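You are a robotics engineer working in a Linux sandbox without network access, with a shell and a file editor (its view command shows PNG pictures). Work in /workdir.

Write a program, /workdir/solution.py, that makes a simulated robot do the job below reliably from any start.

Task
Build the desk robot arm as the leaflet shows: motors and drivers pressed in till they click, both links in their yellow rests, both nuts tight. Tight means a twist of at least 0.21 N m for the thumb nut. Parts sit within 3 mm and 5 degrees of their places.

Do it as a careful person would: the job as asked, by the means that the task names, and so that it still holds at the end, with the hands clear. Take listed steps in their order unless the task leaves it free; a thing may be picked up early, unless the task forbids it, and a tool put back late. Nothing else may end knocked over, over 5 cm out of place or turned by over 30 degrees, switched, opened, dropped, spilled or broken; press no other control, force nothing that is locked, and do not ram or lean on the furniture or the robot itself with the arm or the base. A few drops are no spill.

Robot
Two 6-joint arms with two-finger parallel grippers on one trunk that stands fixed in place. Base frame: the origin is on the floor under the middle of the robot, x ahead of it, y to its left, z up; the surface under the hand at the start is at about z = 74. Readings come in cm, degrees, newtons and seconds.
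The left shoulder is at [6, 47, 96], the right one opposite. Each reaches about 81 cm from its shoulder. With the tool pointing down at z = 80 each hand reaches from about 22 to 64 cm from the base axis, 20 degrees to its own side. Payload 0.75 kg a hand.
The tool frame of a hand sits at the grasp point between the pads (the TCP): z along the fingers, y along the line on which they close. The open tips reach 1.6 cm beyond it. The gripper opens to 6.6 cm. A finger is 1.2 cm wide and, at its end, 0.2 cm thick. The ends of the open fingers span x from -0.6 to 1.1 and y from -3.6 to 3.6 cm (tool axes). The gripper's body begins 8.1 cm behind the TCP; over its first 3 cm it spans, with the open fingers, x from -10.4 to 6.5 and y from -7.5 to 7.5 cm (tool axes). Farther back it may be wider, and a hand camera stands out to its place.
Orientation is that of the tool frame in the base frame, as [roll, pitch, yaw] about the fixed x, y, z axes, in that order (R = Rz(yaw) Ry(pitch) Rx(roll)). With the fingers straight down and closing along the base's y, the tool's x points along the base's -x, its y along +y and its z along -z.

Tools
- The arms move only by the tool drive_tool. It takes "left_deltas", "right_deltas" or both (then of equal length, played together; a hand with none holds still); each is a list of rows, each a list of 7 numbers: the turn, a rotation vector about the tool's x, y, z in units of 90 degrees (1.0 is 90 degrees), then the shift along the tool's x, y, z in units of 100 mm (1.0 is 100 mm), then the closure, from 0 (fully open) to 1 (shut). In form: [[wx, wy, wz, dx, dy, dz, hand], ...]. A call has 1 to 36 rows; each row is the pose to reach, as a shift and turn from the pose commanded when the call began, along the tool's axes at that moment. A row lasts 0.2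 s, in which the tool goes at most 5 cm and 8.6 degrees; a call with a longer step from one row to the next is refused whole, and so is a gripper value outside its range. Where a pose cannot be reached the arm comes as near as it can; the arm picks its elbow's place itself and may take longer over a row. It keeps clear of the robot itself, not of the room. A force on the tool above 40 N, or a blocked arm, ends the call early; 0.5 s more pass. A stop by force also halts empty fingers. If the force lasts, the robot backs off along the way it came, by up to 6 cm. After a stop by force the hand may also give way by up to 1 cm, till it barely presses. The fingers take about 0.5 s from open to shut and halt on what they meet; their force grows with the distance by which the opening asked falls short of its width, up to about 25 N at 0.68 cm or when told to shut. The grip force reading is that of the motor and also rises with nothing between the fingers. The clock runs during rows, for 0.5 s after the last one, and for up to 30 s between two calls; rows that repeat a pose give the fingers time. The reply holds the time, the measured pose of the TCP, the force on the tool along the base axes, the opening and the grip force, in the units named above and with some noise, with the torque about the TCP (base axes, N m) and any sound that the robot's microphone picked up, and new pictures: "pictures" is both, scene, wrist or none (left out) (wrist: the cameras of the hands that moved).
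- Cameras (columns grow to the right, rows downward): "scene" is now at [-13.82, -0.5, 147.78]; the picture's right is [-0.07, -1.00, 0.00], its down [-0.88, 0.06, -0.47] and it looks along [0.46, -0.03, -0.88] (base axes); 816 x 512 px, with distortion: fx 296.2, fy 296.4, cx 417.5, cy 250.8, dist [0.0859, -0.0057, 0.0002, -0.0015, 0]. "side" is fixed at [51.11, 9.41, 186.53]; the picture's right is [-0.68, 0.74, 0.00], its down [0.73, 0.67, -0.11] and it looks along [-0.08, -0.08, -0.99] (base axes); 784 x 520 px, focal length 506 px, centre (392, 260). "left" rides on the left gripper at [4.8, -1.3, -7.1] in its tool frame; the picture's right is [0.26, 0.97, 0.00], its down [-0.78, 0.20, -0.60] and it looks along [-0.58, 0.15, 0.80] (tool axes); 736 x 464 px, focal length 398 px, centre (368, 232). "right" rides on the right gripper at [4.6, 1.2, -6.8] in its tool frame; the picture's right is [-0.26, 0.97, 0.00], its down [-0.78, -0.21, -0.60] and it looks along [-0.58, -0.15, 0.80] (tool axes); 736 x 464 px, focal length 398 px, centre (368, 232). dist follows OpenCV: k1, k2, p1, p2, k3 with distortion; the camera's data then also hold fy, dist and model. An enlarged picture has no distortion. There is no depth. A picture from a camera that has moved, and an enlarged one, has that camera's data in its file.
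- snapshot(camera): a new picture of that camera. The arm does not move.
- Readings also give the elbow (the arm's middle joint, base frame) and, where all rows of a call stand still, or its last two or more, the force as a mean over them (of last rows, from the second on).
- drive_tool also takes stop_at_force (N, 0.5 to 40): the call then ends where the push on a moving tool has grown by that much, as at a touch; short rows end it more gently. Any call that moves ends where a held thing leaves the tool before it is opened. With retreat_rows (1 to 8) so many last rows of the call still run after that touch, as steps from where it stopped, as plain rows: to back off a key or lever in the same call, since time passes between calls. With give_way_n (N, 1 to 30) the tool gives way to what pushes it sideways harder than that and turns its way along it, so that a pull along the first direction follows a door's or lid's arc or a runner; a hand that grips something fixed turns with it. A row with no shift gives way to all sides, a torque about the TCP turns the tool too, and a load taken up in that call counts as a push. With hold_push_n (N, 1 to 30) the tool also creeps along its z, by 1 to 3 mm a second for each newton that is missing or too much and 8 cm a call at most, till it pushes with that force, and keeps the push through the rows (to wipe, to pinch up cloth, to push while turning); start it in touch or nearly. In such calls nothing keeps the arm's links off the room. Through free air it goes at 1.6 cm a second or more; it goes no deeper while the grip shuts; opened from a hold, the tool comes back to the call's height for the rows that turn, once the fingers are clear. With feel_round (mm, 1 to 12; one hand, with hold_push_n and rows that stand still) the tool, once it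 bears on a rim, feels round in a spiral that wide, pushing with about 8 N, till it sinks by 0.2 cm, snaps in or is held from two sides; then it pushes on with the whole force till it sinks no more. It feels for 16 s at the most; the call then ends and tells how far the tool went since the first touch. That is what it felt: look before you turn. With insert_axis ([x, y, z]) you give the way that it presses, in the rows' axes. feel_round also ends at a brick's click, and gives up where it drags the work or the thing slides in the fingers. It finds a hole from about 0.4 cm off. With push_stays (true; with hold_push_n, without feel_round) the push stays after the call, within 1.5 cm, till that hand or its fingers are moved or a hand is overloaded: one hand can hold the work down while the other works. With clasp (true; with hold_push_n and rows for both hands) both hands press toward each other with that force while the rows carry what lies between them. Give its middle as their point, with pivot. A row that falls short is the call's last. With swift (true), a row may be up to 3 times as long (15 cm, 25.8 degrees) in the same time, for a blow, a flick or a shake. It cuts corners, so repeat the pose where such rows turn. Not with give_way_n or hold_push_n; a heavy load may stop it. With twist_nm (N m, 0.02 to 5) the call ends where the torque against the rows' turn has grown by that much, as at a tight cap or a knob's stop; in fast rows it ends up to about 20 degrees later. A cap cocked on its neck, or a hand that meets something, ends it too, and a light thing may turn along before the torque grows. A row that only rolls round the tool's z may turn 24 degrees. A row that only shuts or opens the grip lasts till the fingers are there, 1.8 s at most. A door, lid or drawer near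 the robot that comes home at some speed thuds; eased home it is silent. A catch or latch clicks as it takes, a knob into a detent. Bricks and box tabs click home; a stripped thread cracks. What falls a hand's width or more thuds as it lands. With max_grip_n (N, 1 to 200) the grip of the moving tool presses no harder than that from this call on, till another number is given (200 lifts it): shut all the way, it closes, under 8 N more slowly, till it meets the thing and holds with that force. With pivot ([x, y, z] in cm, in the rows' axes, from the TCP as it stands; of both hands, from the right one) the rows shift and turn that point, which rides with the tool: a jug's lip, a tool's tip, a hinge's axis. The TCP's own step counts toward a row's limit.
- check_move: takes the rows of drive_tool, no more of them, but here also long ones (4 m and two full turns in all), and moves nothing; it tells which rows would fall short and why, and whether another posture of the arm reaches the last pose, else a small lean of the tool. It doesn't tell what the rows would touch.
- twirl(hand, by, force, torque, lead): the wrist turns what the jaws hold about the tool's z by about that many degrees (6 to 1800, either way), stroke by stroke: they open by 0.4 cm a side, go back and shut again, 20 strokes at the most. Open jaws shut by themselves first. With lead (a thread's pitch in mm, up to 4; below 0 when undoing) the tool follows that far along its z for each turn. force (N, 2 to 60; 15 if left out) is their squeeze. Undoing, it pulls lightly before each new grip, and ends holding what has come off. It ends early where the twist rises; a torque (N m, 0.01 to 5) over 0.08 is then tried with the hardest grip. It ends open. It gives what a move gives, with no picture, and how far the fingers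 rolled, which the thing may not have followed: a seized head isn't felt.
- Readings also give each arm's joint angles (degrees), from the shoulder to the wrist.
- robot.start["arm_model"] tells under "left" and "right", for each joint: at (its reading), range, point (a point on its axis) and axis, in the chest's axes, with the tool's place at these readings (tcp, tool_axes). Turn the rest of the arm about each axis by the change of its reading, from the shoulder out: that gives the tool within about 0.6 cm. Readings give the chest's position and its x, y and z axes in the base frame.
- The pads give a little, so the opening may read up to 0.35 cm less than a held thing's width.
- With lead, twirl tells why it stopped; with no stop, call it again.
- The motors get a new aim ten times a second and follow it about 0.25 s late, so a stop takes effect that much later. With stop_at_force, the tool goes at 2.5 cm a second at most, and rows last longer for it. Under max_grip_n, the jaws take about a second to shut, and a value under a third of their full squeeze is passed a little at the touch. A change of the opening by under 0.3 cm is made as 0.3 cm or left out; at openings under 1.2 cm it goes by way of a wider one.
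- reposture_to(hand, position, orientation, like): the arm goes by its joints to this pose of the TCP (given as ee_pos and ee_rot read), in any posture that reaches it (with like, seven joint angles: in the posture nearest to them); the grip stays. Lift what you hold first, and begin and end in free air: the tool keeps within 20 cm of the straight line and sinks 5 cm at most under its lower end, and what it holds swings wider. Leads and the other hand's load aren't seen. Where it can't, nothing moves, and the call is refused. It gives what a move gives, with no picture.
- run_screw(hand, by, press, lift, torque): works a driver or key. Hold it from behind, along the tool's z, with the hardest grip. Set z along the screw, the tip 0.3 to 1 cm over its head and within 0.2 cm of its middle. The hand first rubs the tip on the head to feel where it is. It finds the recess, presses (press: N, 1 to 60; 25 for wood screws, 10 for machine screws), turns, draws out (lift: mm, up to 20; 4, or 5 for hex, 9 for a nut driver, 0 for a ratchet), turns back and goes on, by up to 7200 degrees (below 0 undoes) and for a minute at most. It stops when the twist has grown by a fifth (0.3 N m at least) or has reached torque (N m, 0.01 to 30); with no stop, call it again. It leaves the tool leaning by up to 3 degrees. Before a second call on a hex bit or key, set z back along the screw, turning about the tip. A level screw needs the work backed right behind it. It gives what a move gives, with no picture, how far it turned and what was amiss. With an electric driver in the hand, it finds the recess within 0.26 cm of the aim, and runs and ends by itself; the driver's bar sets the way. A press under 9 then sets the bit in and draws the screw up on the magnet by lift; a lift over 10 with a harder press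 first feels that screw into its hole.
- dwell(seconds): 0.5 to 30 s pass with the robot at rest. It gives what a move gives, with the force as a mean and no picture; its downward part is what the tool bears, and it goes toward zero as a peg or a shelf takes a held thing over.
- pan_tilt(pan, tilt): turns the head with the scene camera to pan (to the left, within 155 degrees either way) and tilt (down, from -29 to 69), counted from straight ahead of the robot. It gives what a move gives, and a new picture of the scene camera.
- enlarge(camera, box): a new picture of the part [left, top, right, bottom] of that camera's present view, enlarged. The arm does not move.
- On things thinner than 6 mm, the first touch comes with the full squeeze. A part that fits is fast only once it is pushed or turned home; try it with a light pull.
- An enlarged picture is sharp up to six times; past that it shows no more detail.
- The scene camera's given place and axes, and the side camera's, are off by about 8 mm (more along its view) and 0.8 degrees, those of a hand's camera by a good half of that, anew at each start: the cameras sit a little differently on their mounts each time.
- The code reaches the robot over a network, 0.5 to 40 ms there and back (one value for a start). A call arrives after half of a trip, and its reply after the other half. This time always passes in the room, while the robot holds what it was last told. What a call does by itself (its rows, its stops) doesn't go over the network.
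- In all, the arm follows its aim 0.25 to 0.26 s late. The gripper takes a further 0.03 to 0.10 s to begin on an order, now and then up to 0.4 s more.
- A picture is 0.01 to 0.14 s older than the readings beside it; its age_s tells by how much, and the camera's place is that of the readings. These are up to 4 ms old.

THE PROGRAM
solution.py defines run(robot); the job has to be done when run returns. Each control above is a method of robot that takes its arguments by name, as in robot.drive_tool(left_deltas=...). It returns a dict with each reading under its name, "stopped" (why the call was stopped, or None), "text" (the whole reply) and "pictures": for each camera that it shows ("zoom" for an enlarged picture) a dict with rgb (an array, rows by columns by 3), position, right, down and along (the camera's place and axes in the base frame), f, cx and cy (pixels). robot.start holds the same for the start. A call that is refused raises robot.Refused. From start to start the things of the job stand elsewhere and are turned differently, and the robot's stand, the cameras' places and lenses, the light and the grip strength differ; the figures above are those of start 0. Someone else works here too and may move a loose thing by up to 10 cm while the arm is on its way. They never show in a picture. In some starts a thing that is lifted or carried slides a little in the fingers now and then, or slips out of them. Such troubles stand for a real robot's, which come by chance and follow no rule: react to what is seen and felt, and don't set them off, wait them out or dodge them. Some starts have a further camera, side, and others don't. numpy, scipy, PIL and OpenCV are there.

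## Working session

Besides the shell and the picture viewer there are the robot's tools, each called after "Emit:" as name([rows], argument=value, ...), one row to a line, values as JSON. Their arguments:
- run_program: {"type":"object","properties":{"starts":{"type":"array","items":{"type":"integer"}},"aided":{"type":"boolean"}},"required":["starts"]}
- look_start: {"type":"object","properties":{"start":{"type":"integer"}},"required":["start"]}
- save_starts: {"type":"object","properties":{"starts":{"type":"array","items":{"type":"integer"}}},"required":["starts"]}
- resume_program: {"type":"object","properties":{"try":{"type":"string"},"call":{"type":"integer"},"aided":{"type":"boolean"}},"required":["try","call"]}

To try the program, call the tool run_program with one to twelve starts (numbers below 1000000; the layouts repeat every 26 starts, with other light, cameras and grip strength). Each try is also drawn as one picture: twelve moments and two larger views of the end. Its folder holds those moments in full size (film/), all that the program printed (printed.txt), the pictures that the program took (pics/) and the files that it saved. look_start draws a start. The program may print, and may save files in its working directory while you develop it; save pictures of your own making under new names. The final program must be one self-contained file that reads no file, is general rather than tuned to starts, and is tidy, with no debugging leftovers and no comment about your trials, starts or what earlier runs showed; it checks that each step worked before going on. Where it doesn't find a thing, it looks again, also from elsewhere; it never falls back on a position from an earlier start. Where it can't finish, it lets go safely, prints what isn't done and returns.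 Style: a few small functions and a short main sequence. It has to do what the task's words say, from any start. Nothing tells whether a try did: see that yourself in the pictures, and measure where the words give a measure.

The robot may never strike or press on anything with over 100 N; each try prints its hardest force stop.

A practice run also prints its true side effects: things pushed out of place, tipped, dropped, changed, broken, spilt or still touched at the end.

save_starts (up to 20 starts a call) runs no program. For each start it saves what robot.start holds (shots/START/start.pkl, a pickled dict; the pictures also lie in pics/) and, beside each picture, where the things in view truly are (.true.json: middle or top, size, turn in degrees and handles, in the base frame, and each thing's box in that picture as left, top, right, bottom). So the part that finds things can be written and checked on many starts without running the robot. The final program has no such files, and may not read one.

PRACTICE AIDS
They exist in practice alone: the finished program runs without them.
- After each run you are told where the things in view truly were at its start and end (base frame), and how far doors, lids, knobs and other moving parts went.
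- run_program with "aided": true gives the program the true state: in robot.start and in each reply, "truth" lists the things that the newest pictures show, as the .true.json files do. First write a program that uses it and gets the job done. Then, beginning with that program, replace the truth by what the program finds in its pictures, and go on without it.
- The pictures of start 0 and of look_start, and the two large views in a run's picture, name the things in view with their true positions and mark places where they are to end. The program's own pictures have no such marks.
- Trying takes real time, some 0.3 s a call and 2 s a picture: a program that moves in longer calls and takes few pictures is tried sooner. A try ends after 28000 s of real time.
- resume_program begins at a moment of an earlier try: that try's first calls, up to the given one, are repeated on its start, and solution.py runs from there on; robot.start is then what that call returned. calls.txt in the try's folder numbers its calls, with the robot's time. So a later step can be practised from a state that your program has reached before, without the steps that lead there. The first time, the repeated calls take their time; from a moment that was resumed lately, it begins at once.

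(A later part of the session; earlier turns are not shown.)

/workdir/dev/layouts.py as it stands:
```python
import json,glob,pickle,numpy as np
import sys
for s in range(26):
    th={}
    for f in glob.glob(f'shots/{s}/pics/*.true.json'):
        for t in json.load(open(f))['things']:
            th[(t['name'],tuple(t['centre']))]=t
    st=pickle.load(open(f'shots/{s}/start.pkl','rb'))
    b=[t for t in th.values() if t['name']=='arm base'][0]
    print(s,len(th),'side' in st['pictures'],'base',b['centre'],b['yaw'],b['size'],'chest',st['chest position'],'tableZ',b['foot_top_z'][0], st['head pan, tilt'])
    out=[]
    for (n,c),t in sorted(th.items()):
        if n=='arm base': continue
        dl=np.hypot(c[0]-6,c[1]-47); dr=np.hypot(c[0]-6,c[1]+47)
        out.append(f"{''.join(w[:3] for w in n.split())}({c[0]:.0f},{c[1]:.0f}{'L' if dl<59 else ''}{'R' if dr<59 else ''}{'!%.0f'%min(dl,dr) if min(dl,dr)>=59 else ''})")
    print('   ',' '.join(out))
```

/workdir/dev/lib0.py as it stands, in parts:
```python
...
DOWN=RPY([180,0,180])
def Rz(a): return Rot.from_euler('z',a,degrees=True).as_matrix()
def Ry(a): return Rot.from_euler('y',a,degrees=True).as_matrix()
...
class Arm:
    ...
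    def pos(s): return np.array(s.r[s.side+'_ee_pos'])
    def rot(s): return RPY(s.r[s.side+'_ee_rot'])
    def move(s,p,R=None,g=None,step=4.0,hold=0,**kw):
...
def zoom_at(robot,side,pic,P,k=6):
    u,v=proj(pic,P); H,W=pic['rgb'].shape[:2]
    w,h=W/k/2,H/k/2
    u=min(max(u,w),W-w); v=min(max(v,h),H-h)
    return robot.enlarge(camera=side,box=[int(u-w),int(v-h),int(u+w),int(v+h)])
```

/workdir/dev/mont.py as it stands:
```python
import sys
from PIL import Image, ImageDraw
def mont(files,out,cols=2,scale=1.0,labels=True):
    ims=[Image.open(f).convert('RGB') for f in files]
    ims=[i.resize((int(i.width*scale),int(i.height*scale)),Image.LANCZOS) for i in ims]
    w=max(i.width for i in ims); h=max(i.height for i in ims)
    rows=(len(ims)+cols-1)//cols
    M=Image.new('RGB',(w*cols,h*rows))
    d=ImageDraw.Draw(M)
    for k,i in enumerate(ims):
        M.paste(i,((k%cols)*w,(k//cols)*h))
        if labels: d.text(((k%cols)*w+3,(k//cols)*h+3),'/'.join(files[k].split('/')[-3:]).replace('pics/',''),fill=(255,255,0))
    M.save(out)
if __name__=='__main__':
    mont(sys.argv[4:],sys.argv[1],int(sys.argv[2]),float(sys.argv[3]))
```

View /tmp/m.png

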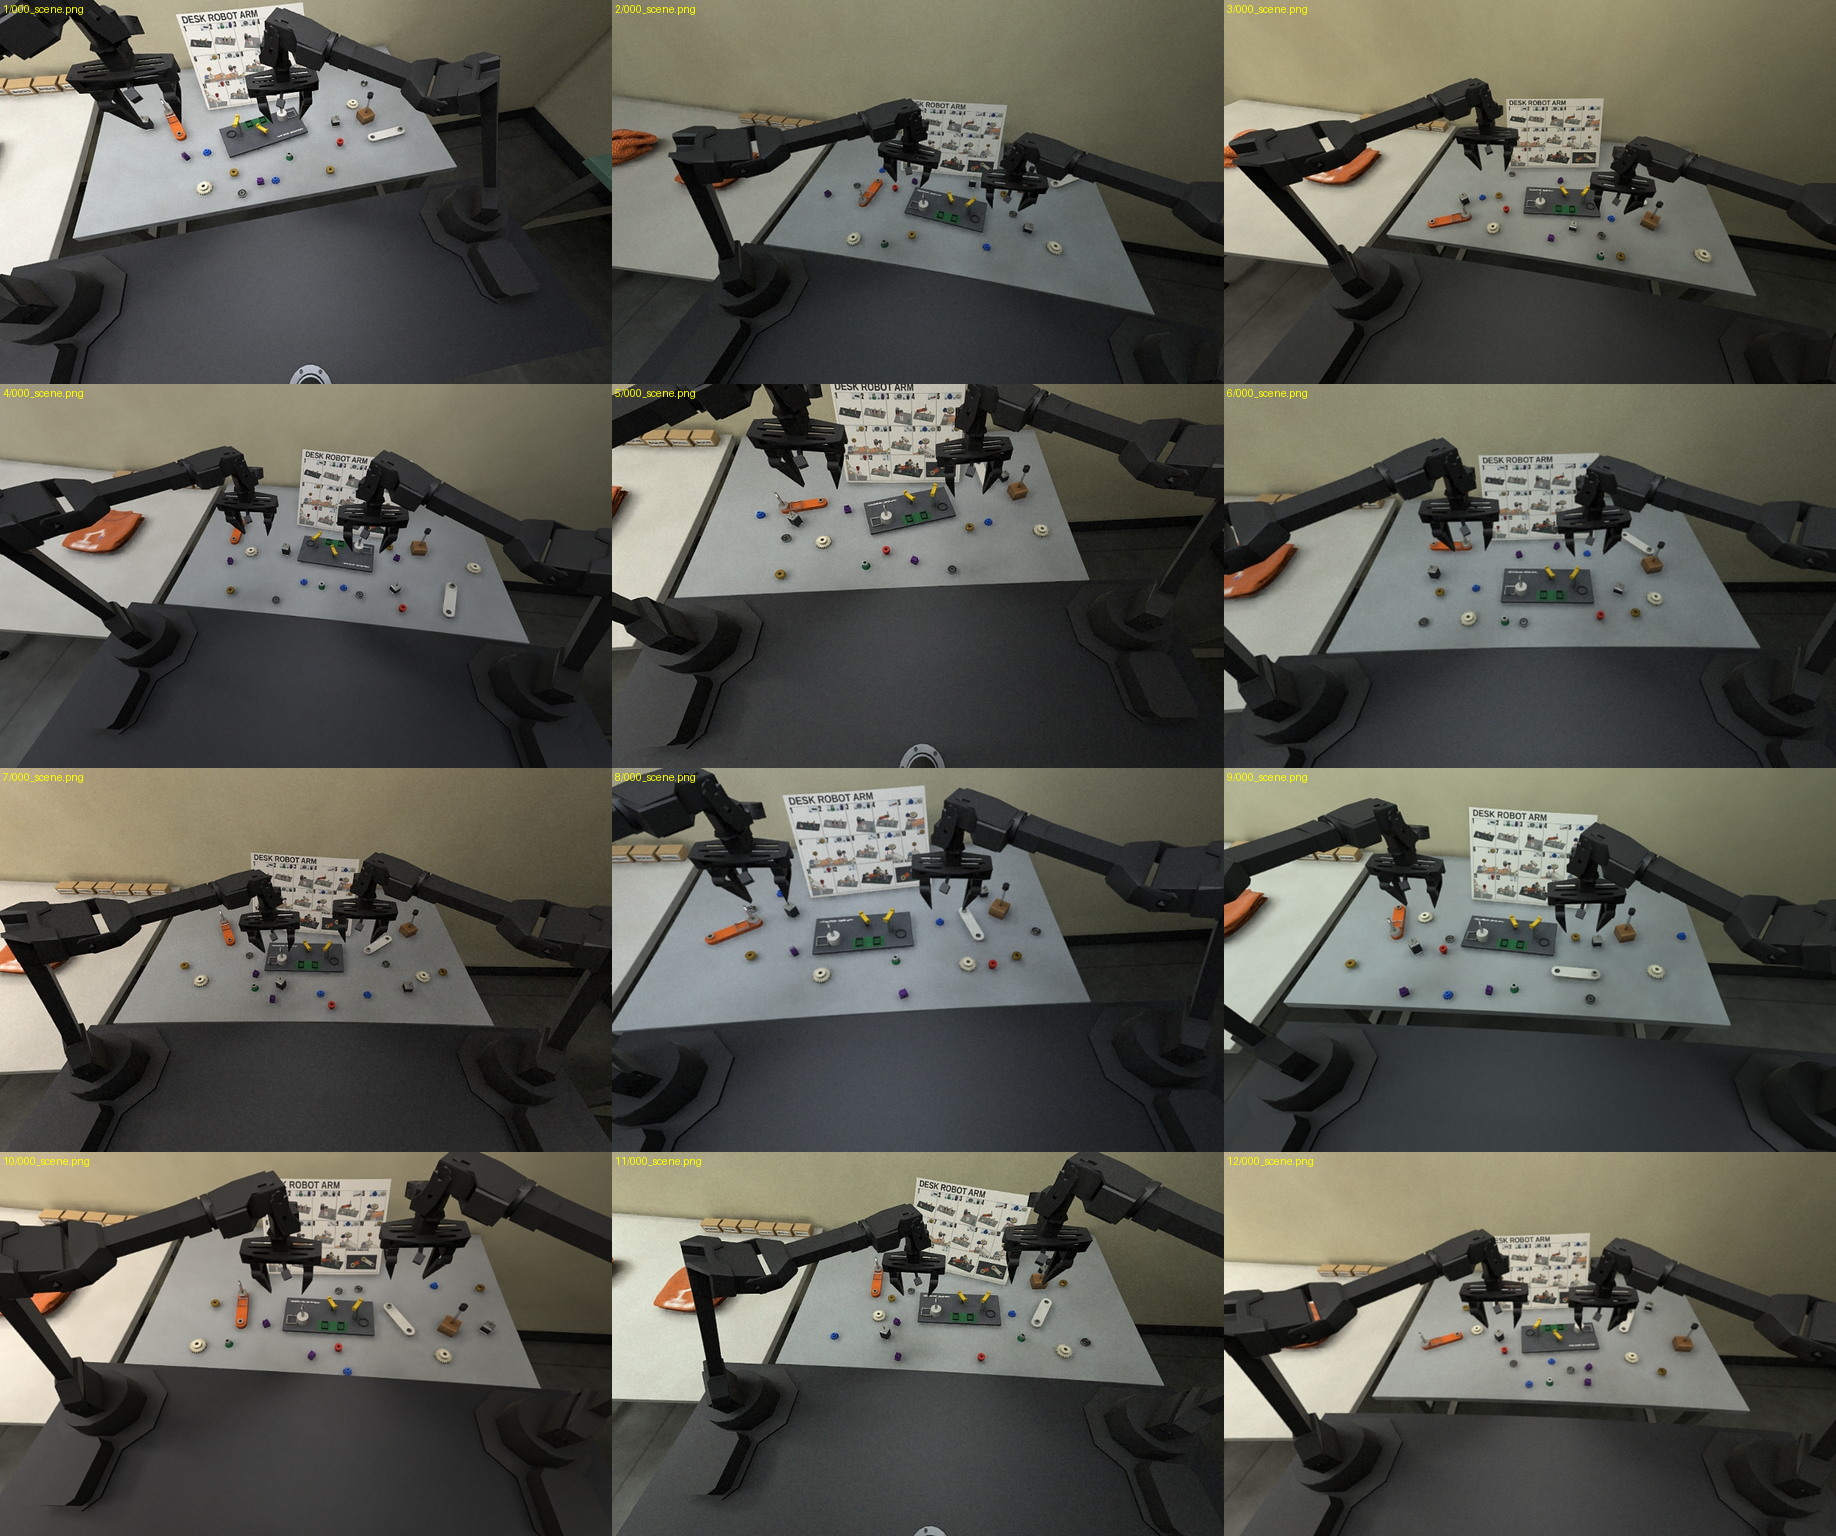

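```bash
cd /workdir; cat dev/lib0.py > solution.py; cat >> solution.py <<'EOF'
import time
def run(robot):
    t0=time.time()
    L=Arm(robot,'left'); R=Arm(robot,'right')
    R.move([30,-35,100])
    r=L.move([44,12,95],Rz(-40)@DOWN,pictures='both')
    print(time.time()-t0)
    pic=r['pictures']['left']
    zoom_at(robot,'left',pic,[50,10,78],4)
    print(time.time()-t0)
    r=L.move([40,20,88],Rz(-45)@Ry(-25)@DOWN,pictures='wrist')
    pic=r['pictures']['left']
    zoom_at(robot,'left',pic,[50,10,78],4)
    zoom_at(robot,'left',pic,[47,0,76],4)
    zoom_at(robot,'left',pic,[52,-4,78],4)
    r=L.move([45,25,88],Rz(-25)@Ry(-25)@DOWN,pictures='wrist')
    pic=r['pictures']['left']
    zoom_at(robot,'left',pic,[53.2,19,77],4)
    r=L.move([57,32,88],Rz(-15)@Ry(-25)@DOWN,pictures='wrist')
    pic=r['pictures']['left']
    zoom_at(robot,'left',pic,[67.9,28.3,77],3)
    zoom_at(robot,'left',pic,[66.4,39.4,75],6)
    # look at the other gripper
    L.move([40,20,100],DOWN)
    L.move([40,15,100],Rz(-90)@Ry(-50)@DOWN)
    r=R.move([40,-20,100],DOWN,pictures='both')
    robot.snapshot(camera='left')
    r=R.move([40,-20,100],Rz(90)@DOWN,pictures='both')
    robot.snapshot(camera='left')
    print(time.time()-t0)
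EOF
```

```text
(no output)
```

Emit:
run_program(starts=[0], aided=true)

```text
start 0: the program ran to its end; ended at 18 s after 18 calls; force stops 0; side effects: none; picture: runs/007_start0/film.png
truly, at the start (base frame, cm): arm base middle [50.3, 0.5, 78.7], turned -94.0 degrees; upper arm link middle [67.9, 28.3, 78.0], turned 121.0 degrees; forearm link middle [33.8, -33.0, 75.0], turned -104.0 degrees; ball bearing middle [53.4, 43.4, 74.4], turned -86.0 degrees; large gear middle [33.7, 29.6, 74.9], turned 90.0 degrees; small gear middle [36.8, 8.9, 74.8], turned -77.0 degrees; ball bearing middle [56.8, -22.5, 74.4], turned 69.0 degrees; large gear middle [44.3, -27.6, 74.9], turned -169.0 degrees; small gear middle [32.1, -5.5, 74.8], turned -11.0 degrees; suction cup middle [32.8, 14.7, 75.2], turned 9.0 degrees; guide bush middle [38.6, -14.8, 75.2], turned -81.0 degrees; lift rod middle [59.9, -34.0, 80.2], turned -90.0 degrees; tall motor middle [53.2, 19.0, 77.1], turned 177.0 degrees; short motor middle [51.3, -23.8, 76.4], turned 125.0 degrees; thumb nut middle [66.4, 39.4, 74.8], turned 83.0 degrees; motor driver middle [29.7, 1.6, 75.2], turned -31.0 degrees
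truly, at the end (base frame, cm): arm base middle [50.3, 0.5, 78.7], turned -94.0 degrees; upper arm link middle [67.9, 28.3, 78.0], turned 121.0 degrees; forearm link middle [33.8, -33.0, 75.0], turned -104.0 degrees; ball bearing middle [53.4, 43.4, 74.4], turned -86.0 degrees; large gear middle [33.7, 29.6, 74.9], turned 90.0 degrees; small gear middle [36.8, 8.9, 74.8], turned -77.0 degrees; ball bearing middle [56.8, -22.5, 74.4], turned 69.0 degrees; large gear middle [44.3, -27.6, 74.9], turned -169.0 degrees; small gear middle [32.1, -5.5, 74.8], turned -11.0 degrees; suction cup middle [32.8, 14.7, 75.2], turned 9.0 degrees; guide bush middle [38.6, -14.8, 75.2], turned -81.0 degrees; lift rod middle [59.9, -34.0, 80.2], turned -90.0 degrees; tall motor middle [53.2, 19.0, 77.1], turned 177.0 degrees; short motor middle [51.3, -23.8, 76.4], turned 125.0 degrees; thumb nut middle [66.4, 39.4, 74.8], turned 83.0 degrees; motor driver middle [29.7, 1.6, 75.2], turned -31.0 degrees
4.4314868450164795
5.1706225872039795
28.534844636917114
```

```bash
cd /workdir; cat > dev/rm.py <<'EOF'
import sys,glob,os
from PIL import Image
sys.path.insert(0,'dev')
from mont import mont
# rm.py run cols scale pattern...  (wrist pictures are turned upright)
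run=glob.glob(f'runs/{sys.argv[1]}*')[0]
fs=[]
for p in sys.argv[4:]: fs+=sorted(glob.glob(f'{run}/pics/{p}.png'))
os.makedirs('/tmp/r',exist_ok=True)
o=[]
for f in fs:
    im=Image.open(f)
    if im.size[0]==736: im=im.rotate(180)
    o.append('/tmp/r/'+f.split('/')[-1]); im.save(o[-1])
mont(o,'/tmp/m.png',int(sys.argv[2]),float(sys.argv[3]))
print(len(o))
EOF
ls runs/007_start0/pics/*.png | xargs -n1 basename | tr '\n' ' '; python3 dev/rm.py 007 2 1 '00[2-7]_[lz]*'
```

```text
000_left.png 000_right.png 000_scene.png 000_side.png 002_left.png 002_scene.png 003_zoom.png 004_left.png 005_zoom.png 006_zoom.png 007_zoom.png 008_left.png 009_zoom.png 010_left.png 011_zoom.png 012_zoom.png 016_right.png 016_scene.png 017_left.png 018_right.png 018_scene.png 019_left.png 6
```

View /tmp/m.png

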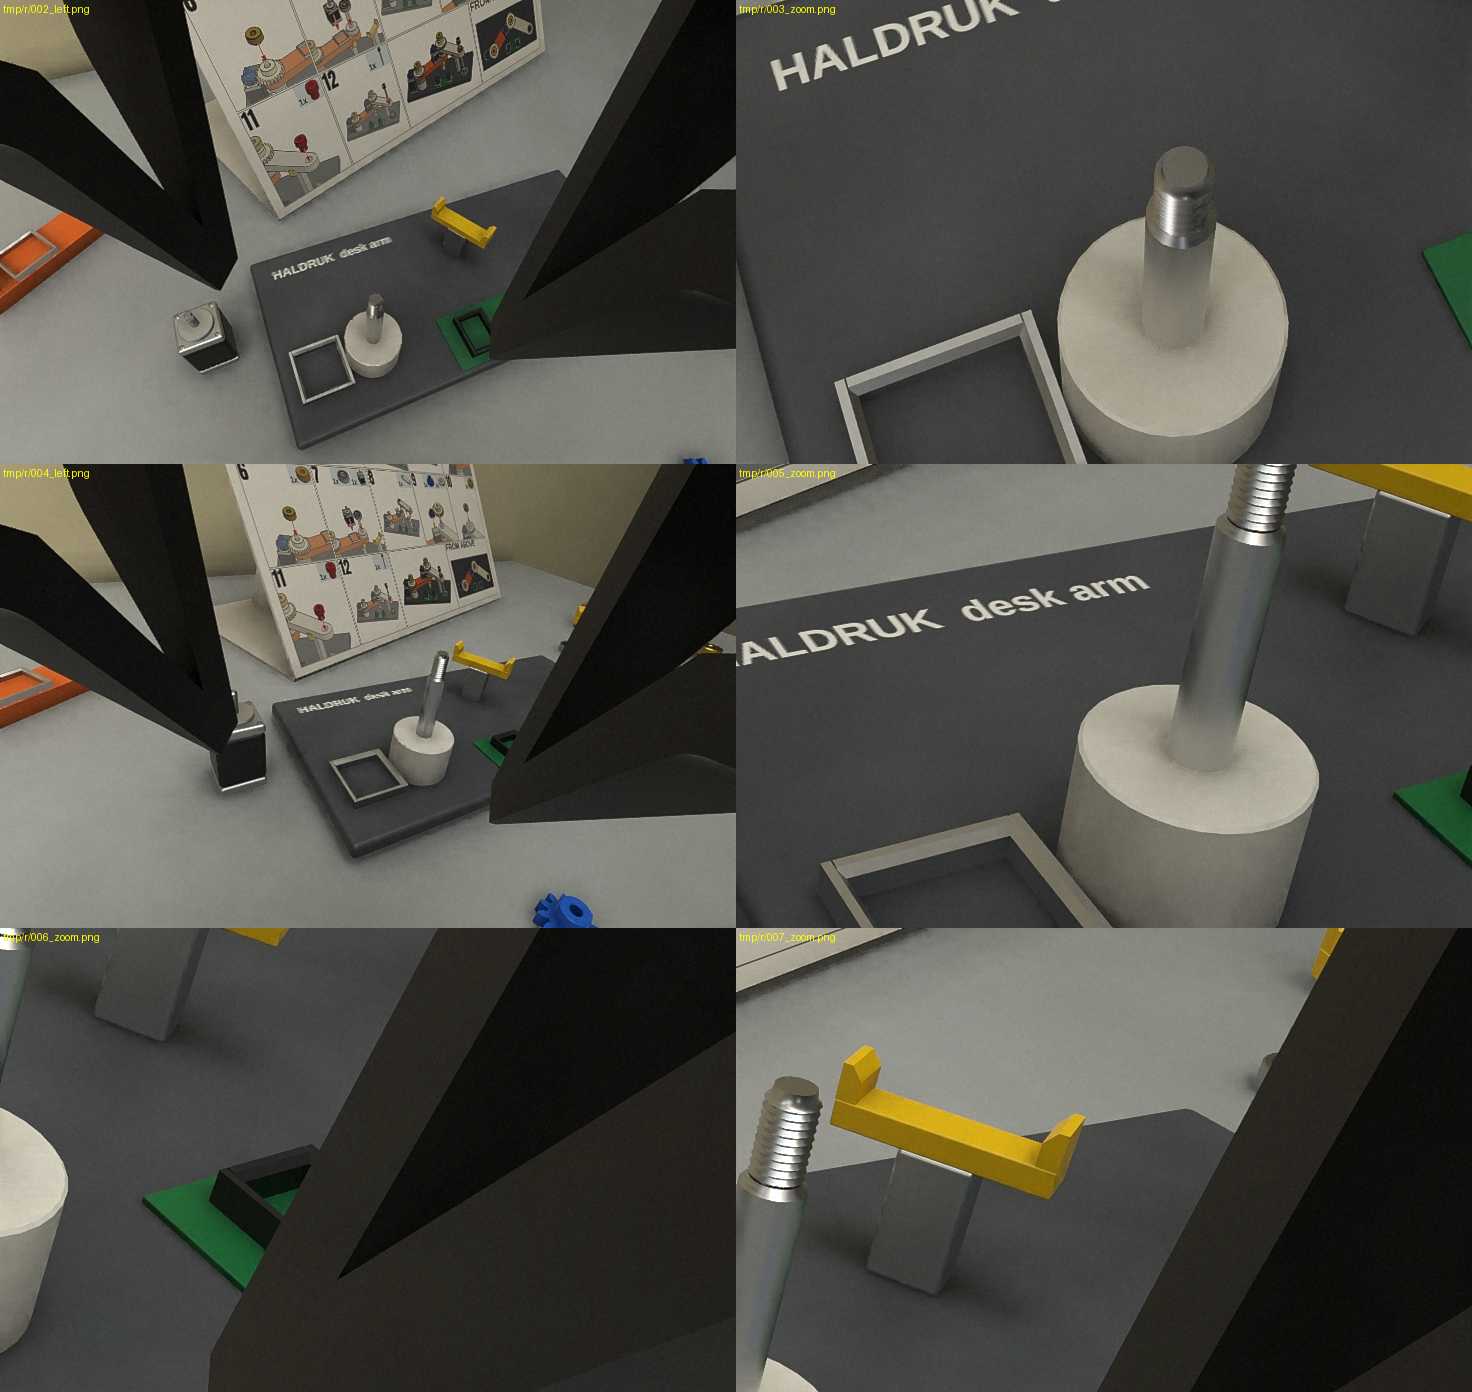

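```bash
cd /workdir; python3 dev/rm.py 007 2 1 '009_z*' '010_l*' '01[12]_z*' '01[79]_l*'
```

```text
6
```

View /tmp/m.png

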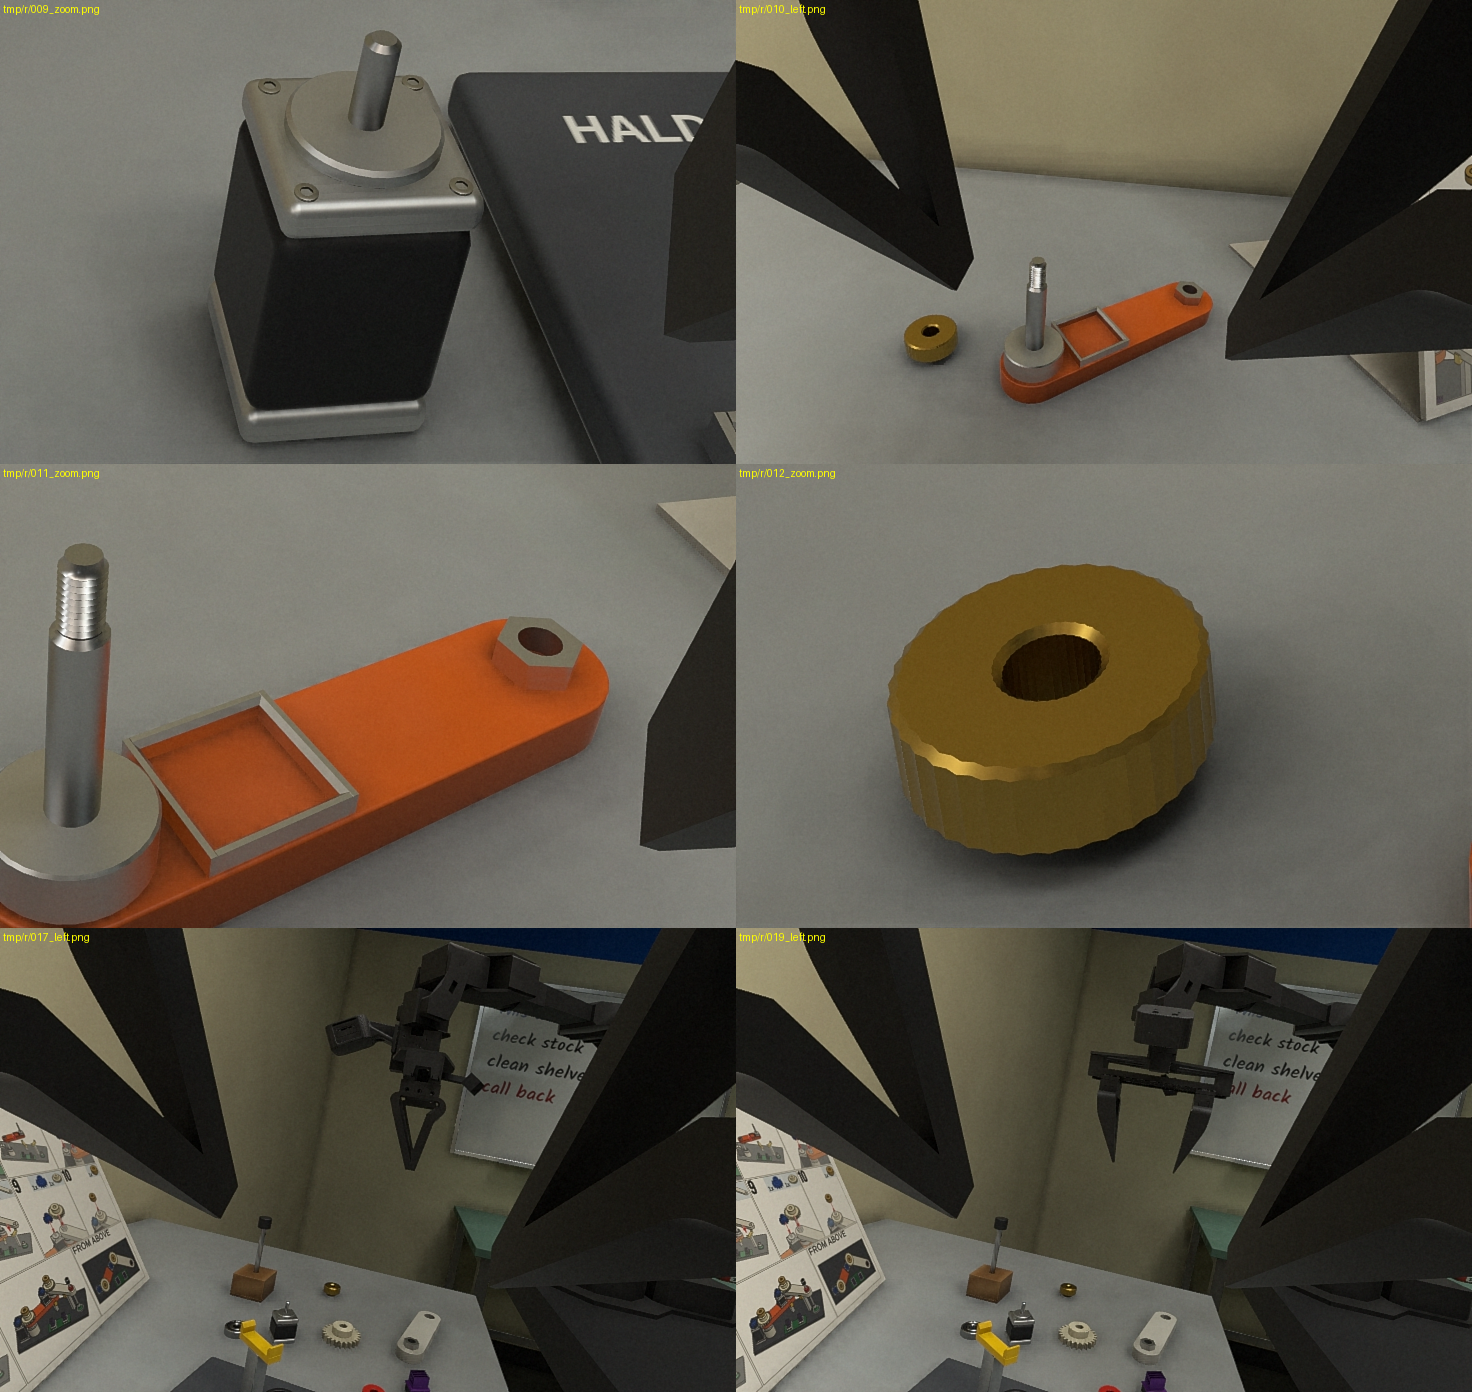

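```bash
cd /workdir; cat dev/lib0.py > solution.py; cat >> solution.py <<'EOF'
import time
LOG=[]
def look(robot,A,P,yaw,tilt,dist,k=5):
    R=Rz(yaw)@Ry(-tilt)@DOWN
    cam=np.array([4.7,1.2 if A.side=='right' else -1.3,-7.0])
    d=np.array([-0.33,-0.09 if A.side=='right' else 0.09,0.94])
    p=np.array(P)-R@(cam+d*dist)
    r=A.move(p,R,pictures='wrist',hold=2)
    if 'out of reach' in r['text']: print('unreach',P); A.p=A.pos(); A.R=A.rot()
    pic=r['pictures'][A.side]
    z=zoom_at(robot,A.side,pic,P,k)
    LOG.append((P,{k:v for k,v in r.items() if k!='pictures'}))
def run(robot):
    L=Arm(robot,'left'); R=Arm(robot,'right')
    R.move([30,-35,100])
    for P,k in (([33.7,29.6,75],3.5),([32.8,14.7,75.2],4),([36.8,8.9,74.8],4),([53.4,43.4,74.4],4)):
        look(robot,L,P,-30,0,22,k)
        look(robot,L,P,-30,35,23,k)
    L.move([30,40,100],DOWN)
    for P,k in (([29.7,1.6,75],4),([38.6,-14.8,75.2],4),([33.8,-33,75],1.5),([51.3,-23.8,76.4],3),([59.9,-34,80],1.6)):
        look(robot,R,P,30,0,22,k)
        look(robot,R,P,30,35,23,k)
    pickle.dump(LOG,open('log.pkl','wb'))
EOF
```

```text
(no output)
```

Emit:
run_program(starts=[0], aided=true)

```text
start 0: the program ran to its end; ended at 42 s after 38 calls; force stops 0; side effects: none; picture: runs/008_start0/film.png
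truly, at the start (base frame, cm): arm base middle [50.3, 0.5, 78.7], turned -94.0 degrees; upper arm link middle [67.9, 28.3, 78.0], turned 121.0 degrees; forearm link middle [33.8, -33.0, 75.0], turned -104.0 degrees; ball bearing middle [53.4, 43.4, 74.4], turned -86.0 degrees; large gear middle [33.7, 29.6, 74.9], turned 90.0 degrees; small gear middle [36.8, 8.9, 74.8], turned -77.0 degrees; ball bearing middle [56.8, -22.5, 74.4], turned 69.0 degrees; large gear middle [44.3, -27.6, 74.9], turned -169.0 degrees; small gear middle [32.1, -5.5, 74.8], turned -11.0 degrees; suction cup middle [32.8, 14.7, 75.2], turned 9.0 degrees; guide bush middle [38.6, -14.8, 75.2], turned -81.0 degrees; lift rod middle [59.9, -34.0, 80.2], turned -90.0 degrees; tall motor middle [53.2, 19.0, 77.1], turned 177.0 degrees; short motor middle [51.3, -23.8, 76.4], turned 125.0 degrees; thumb nut middle [66.4, 39.4, 74.8], turned 83.0 degrees; motor driver middle [29.7, 1.6, 75.2], turned -31.0 degrees
truly, at the end (base frame, cm): arm base middle [50.3, 0.5, 78.7], turned -94.0 degrees; upper arm link middle [67.9, 28.3, 78.0], turned 121.0 degrees; forearm link middle [33.8, -33.0, 75.0], turned -104.0 degrees; ball bearing middle [53.4, 43.4, 74.4], turned -86.0 degrees; large gear middle [33.7, 29.6, 74.9], turned 90.0 degrees; small gear middle [36.8, 8.9, 74.8], turned -77.0 degrees; ball bearing middle [56.8, -22.5, 74.4], turned 69.0 degrees; large gear middle [44.3, -27.6, 74.9], turned -169.0 degrees; small gear middle [32.1, -5.5, 74.8], turned -11.0 degrees; suction cup middle [32.8, 14.7, 75.2], turned 9.0 degrees; guide bush middle [38.6, -14.8, 75.2], turned -81.0 degrees; lift rod middle [59.9, -34.0, 80.2], turned -90.0 degrees; tall motor middle [53.2, 19.0,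 77.1], turned 177.0 degrees; short motor middle [51.3, -23.8, 76.4], turned 125.0 degrees; thumb nut middle [66.4, 39.4, 74.8], turned 83.0 degrees; motor driver middle [29.7, 1.6, 75.2], turned -31.0 degrees
unreach [33.7, 29.6, 75]
unreach [33.8, -33, 75]
```

```bash
cd /workdir; ls runs/008_start0; python3 dev/rm.py 008 3 0.8 '*zoom'
```

```text
calls.txt
film
film.png
log.pkl
pics
printed.txt
solution.py
18
```

View /tmp/m.png

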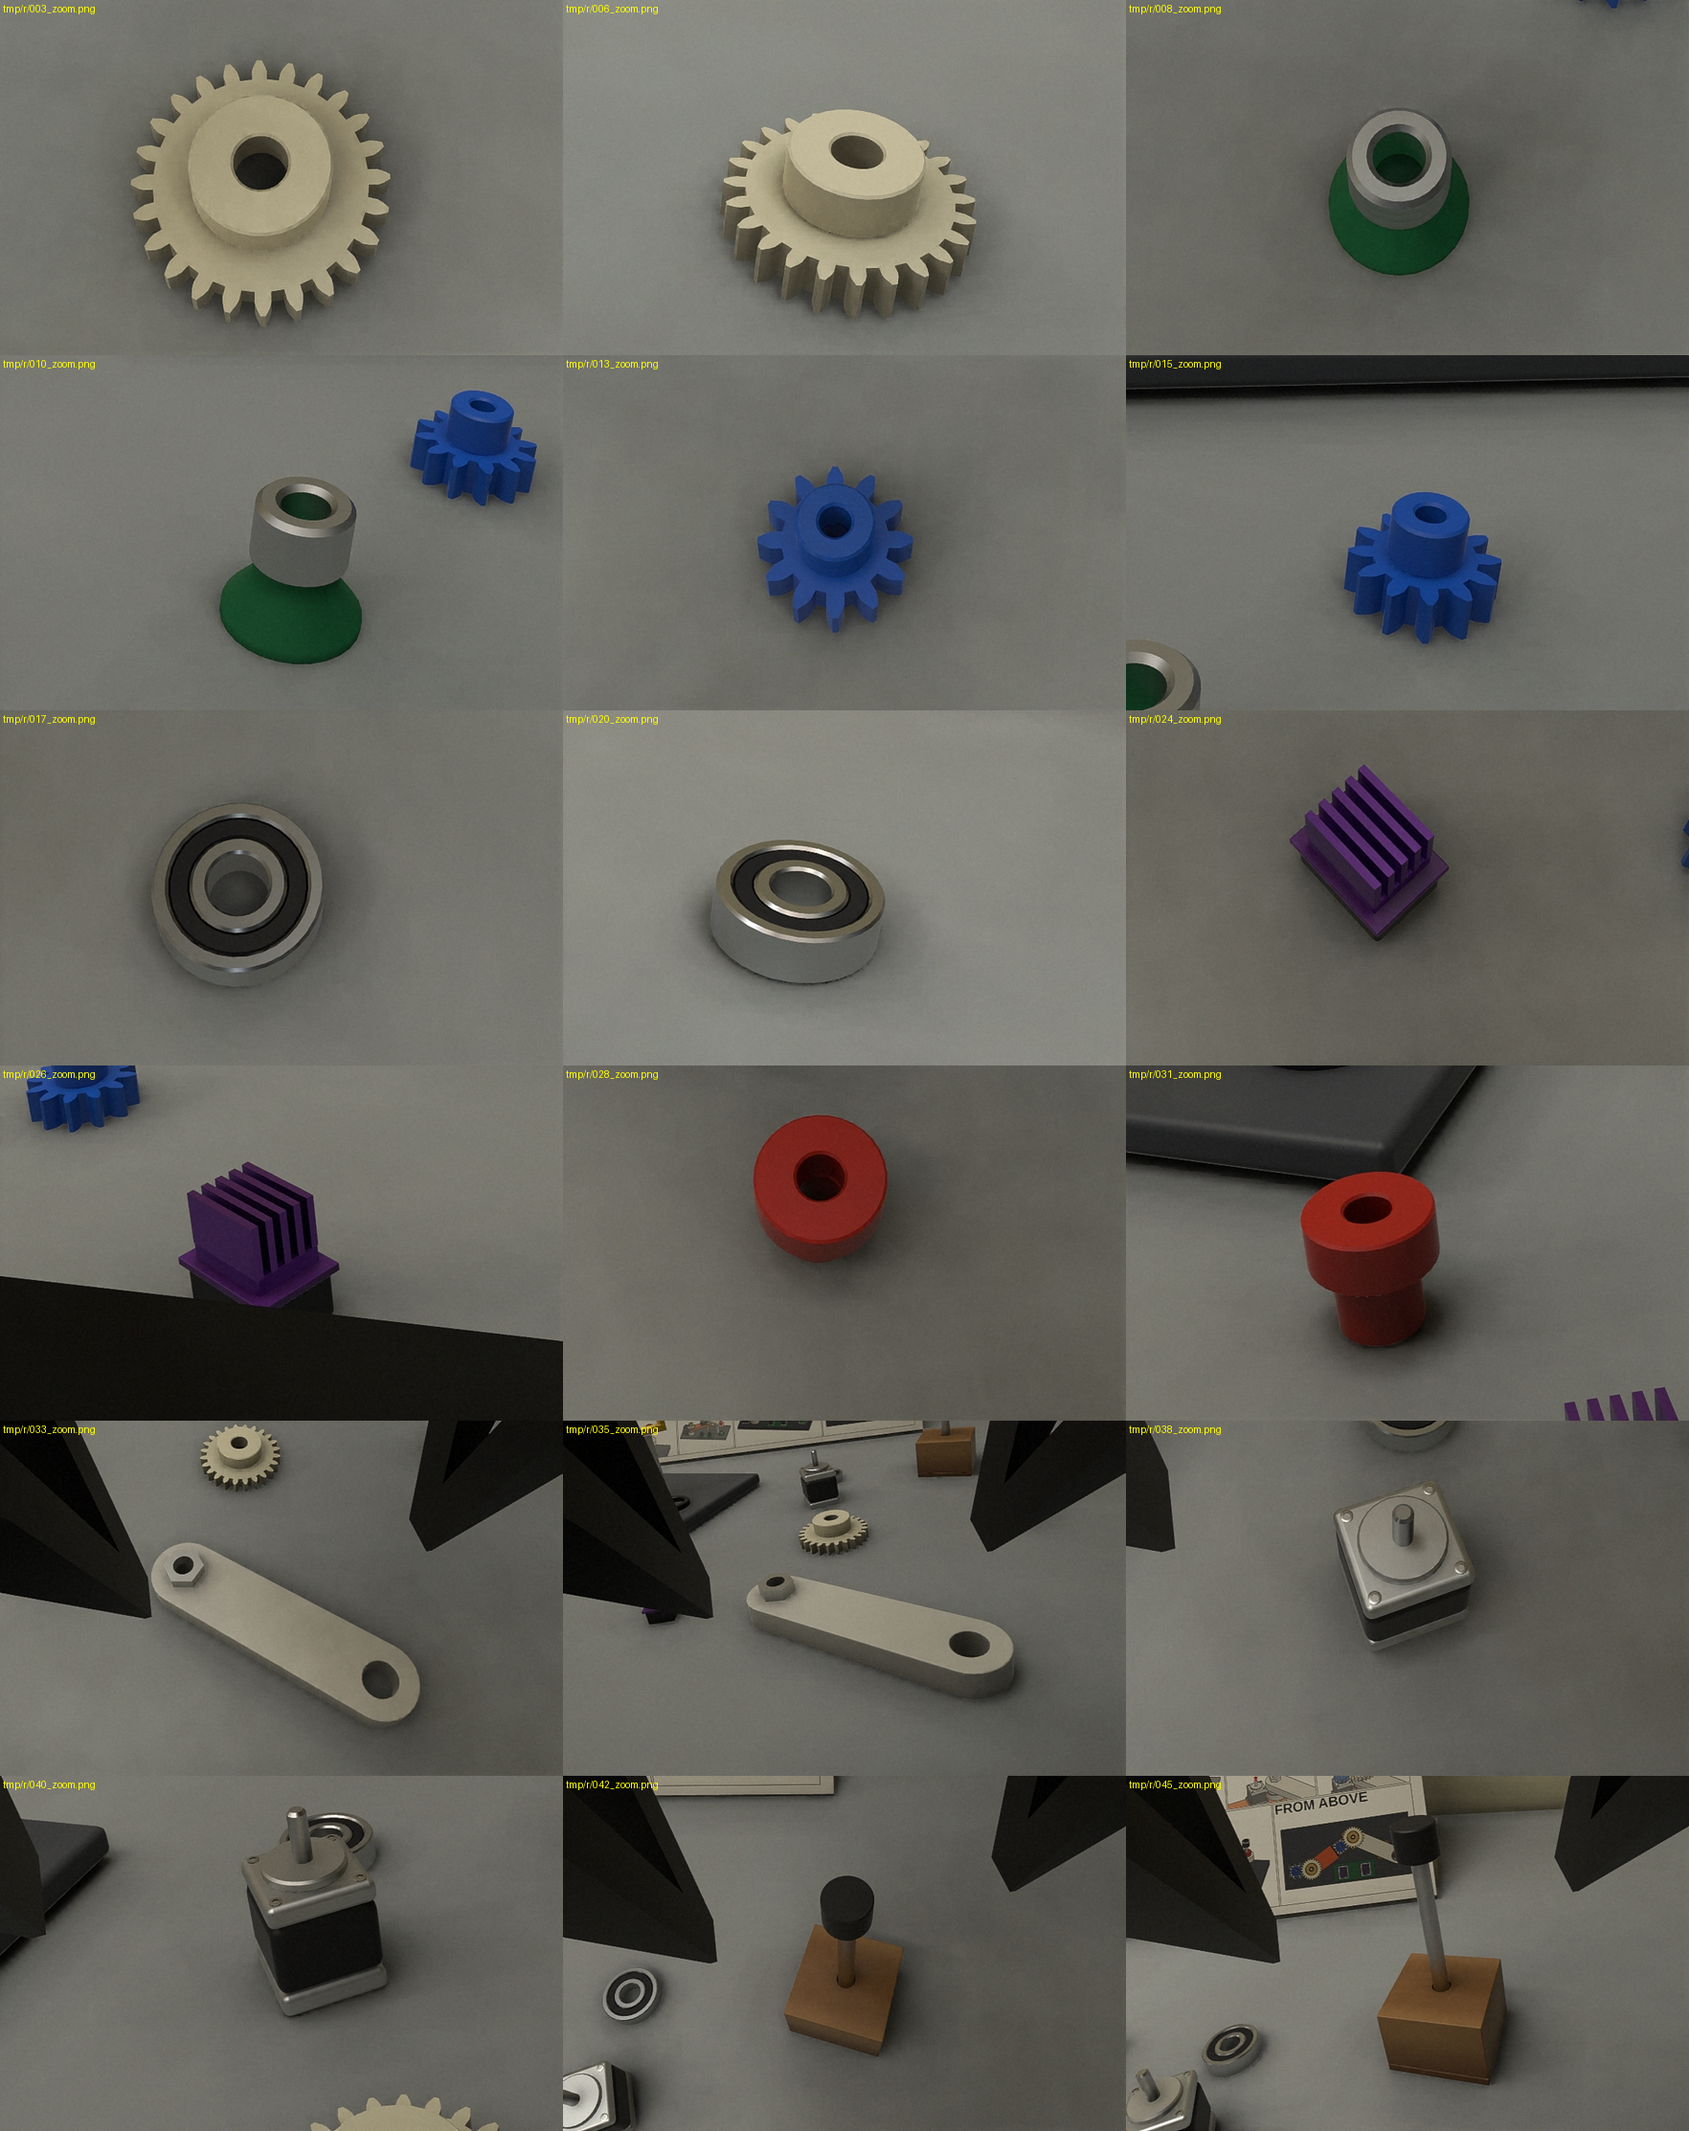

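```bash
cd /workdir
cat dev/lib0.py > solution.py; cat >> solution.py <<'EOF'
import time
LOG=[]
def rec(r): LOG.append(r if 'pictures' not in r else r)
def run(robot):
    rng=np.random.default_rng(1)
    L=Arm(robot,'left'); R=Arm(robot,'right')
    b=[t for t in robot.start['truth'] if t['name']=='arm base'][0]
    B=np.array(b['centre']); B[2]=76
    LOG.append(robot.start)
    for A,O,sg in ((L,R,1),(R,L,-1)):
        O.move([30,-sg*42,102],DOWN)
        n=0
        while n<16:
            yaw=-sg*45+rng.uniform(-110,110); tilt=rng.uniform(0,30)
            Rm=Rz(-sg*45)@Ry(-tilt)@Rz(yaw+sg*45)@DOWN
            cam=np.array([4.7,-sg*1.2,-7.0]); d=np.array([-0.3,sg*0.08,0.95])
            P=B+np.array([rng.uniform(-3,3),rng.uniform(-8,8),0])
            p=P-Rm@(cam+d*rng.uniform(22,34))
            w=p-Rm[:,2]*20-np.array([6,sg*47,96])
            if np.linalg.norm(w)>58.5 or p[2]<90 or p[0]>52: continue
            r=A.move(p,Rm,pictures='wrist',hold=3)
            if 'out of reach' in r['text']: print('unreach',r['text']); A.p=A.pos(); A.R=A.rot()
            r['cmd']=(A.side,A.p,A.R)
            LOG.append(r); n+=1
    pickle.dump(LOG,open('log.pkl','wb'))
EOF
```

```text
(no output)
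```

Emit:
run_program(starts=[10,6], aided=true)

```text
start 10: the program ran to its end; ended at 97 s after 34 calls; force stops 0; side effects: none; picture: runs/009_start10/film.png
truly, at the start (base frame, cm): arm base middle [43.5, -2.0, 78.7], turned -90.0 degrees; upper arm link middle [44.5, 27.5, 78.0], turned 7.0 degrees; forearm link middle [43.6, -25.1, 75.0], turned -149.0 degrees; ball bearing middle [55.3, -5.2, 74.4], turned -37.0 degrees; large gear middle [29.3, 38.3, 74.9], turned -104.0 degrees; small gear middle [23.3, -8.3, 74.8], turned -94.0 degrees; ball bearing middle [56.7, -12.3, 74.4], turned 104.0 degrees; large gear middle [30.6, -37.3, 74.9], turned 116.0 degrees; small gear middle [59.7, -39.3, 74.8], turned 130.0 degrees; suction cup middle [30.7, 29.1, 75.2], turned -78.0 degrees; guide bush middle [30.8, -5.4, 75.2], turned 51.0 degrees; lift rod middle [41.1, -40.6, 80.2], turned -124.0 degrees; tall motor middle [57.6, 22.0, 77.1], turned -104.0 degrees; short motor middle [41.2, -52.0, 76.4], turned -131.0 degrees; thumb nut middle [46.1, 37.0, 74.8], turned -13.0 degrees; motor driver middle [27.8, 2.8, 75.2], turned -120.0 degrees
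truly, at the end (base frame, cm): arm base middle [43.5, -2.0, 78.7], turned -90.0 degrees; upper arm link middle [44.5, 27.5, 78.0], turned 7.0 degrees; forearm link middle [43.6, -25.1, 75.0], turned -149.0 degrees; ball bearing middle [55.3, -5.2, 74.4], turned -37.0 degrees; large gear middle [29.3, 38.3, 74.9], turned -104.0 degrees; small gear middle [23.3, -8.3, 74.8], turned -94.0 degrees; ball bearing middle [56.7, -12.3, 74.4], turned 104.0 degrees; large gear middle [30.6, -37.3, 74.9], turned 116.0 degrees; small gear middle [59.7, -39.3, 74.8], turned 130.0 degrees; suction cup middle [30.7, 29.1, 75.2], turned -78.0 degrees; guide bush middle [30.8, -5.4, 75.2], turned 51.0 degrees; lift rod middle [41.1, -40.6, 80.2], turned -124.0 degrees; tall motor middle [57.6, 22.0, 77.1], turned -104.0 degrees; short motor middle [41.2, -52.0, 76.4], turned -131.0 degrees; thumb nut middle [46.1, 37.0, 74.8], turned -13.0 degrees; motor driver middle [27.8, 2.8, 75.2], turned -120.0 degrees

start 6: the program ran to its end; ended at 101 s after 34 calls; force stops 0; side effects: none; picture: runs/009_start6/film.png
truly, at the start (base frame, cm): arm base middle [44.1, -3.8, 78.7], turned -92.0 degrees; upper arm link middle [63.4, 32.0, 78.0], turned -91.0 degrees; forearm link middle [63.6, -38.2, 75.0], turned 39.0 degrees; ball bearing middle [30.9, 33.9, 74.4], turned -38.0 degrees; large gear middle [31.8, 20.6, 74.9], turned -96.0 degrees; small gear middle [43.5, 20.0, 74.8], turned -40.0 degrees; ball bearing middle [30.2, 3.8, 74.4], turned -168.0 degrees; large gear middle [38.5, -38.2, 74.9], turned 155.0 degrees; small gear middle [59.0, -19.2, 74.8], turned -115.0 degrees; suction cup middle [30.7, 9.5, 75.2], turned 14.0 degrees; guide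 bush middle [31.7, -19.6, 75.2], turned 166.0 degrees; lift rod middle [52.0, -40.6, 80.2], turned -76.0 degrees; tall motor middle [48.8, 34.4, 77.1], turned 81.0 degrees; short motor middle [41.6, -27.2, 76.4], turned 152.0 degrees; thumb nut middle [41.7, 31.4, 74.8], turned -177.0 degrees; motor driver middle [58.3, 6.1, 75.2], turned 22.0 degrees
truly, at the end (base frame, cm): arm base middle [44.1, -3.8, 78.7], turned -92.0 degrees; upper arm link middle [63.4, 32.0, 78.0], turned -91.0 degrees; forearm link middle [63.6, -38.2, 75.0], turned 39.0 degrees; ball bearing middle [30.9, 33.9, 74.4], turned -38.0 degrees; large gear middle [31.8, 20.6, 74.9], turned -96.0 degrees; small gear middle [43.5, 20.0, 74.8], turned -40.0 degrees; ball bearing middle [30.2, 3.8, 74.4], turned -168.0 degrees; large gear middle [38.5, -38.2, 74.9], turned 155.0 degrees; small gear middle [59.0, -19.2, 74.8], turned -115.0 degrees; suction cup middle [30.7, 9.5, 75.2], turned 14.0 degrees; guide bush middle [31.7, -19.6, 75.2], turned 166.0 degrees; lift rod middle [52.0, -40.6, 80.2], turned -76.0 degrees; tall motor middle [48.8, 34.4, 77.1], turned 81.0 degrees; short motor middle [41.6, -27.2, 76.4], turned 152.0 degrees; thumb nut middle [41.7, 31.4, 74.8], turned -177.0 degrees; motor driver middle [58.3, 6.1, 75.2], turned 22.0 degrees
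```

```bash
cd /workdir; ls runs; python3 dev/rm.py 009 4 0.55 '00[1-9]_[lr]*' '01[0-9]_[lr]*' '02[0-2]_[lr]*'
```

```text
003_start0
004_start0
005_start0
006_start0
007_start0
008_start0
009_start10
009_start6
15
```

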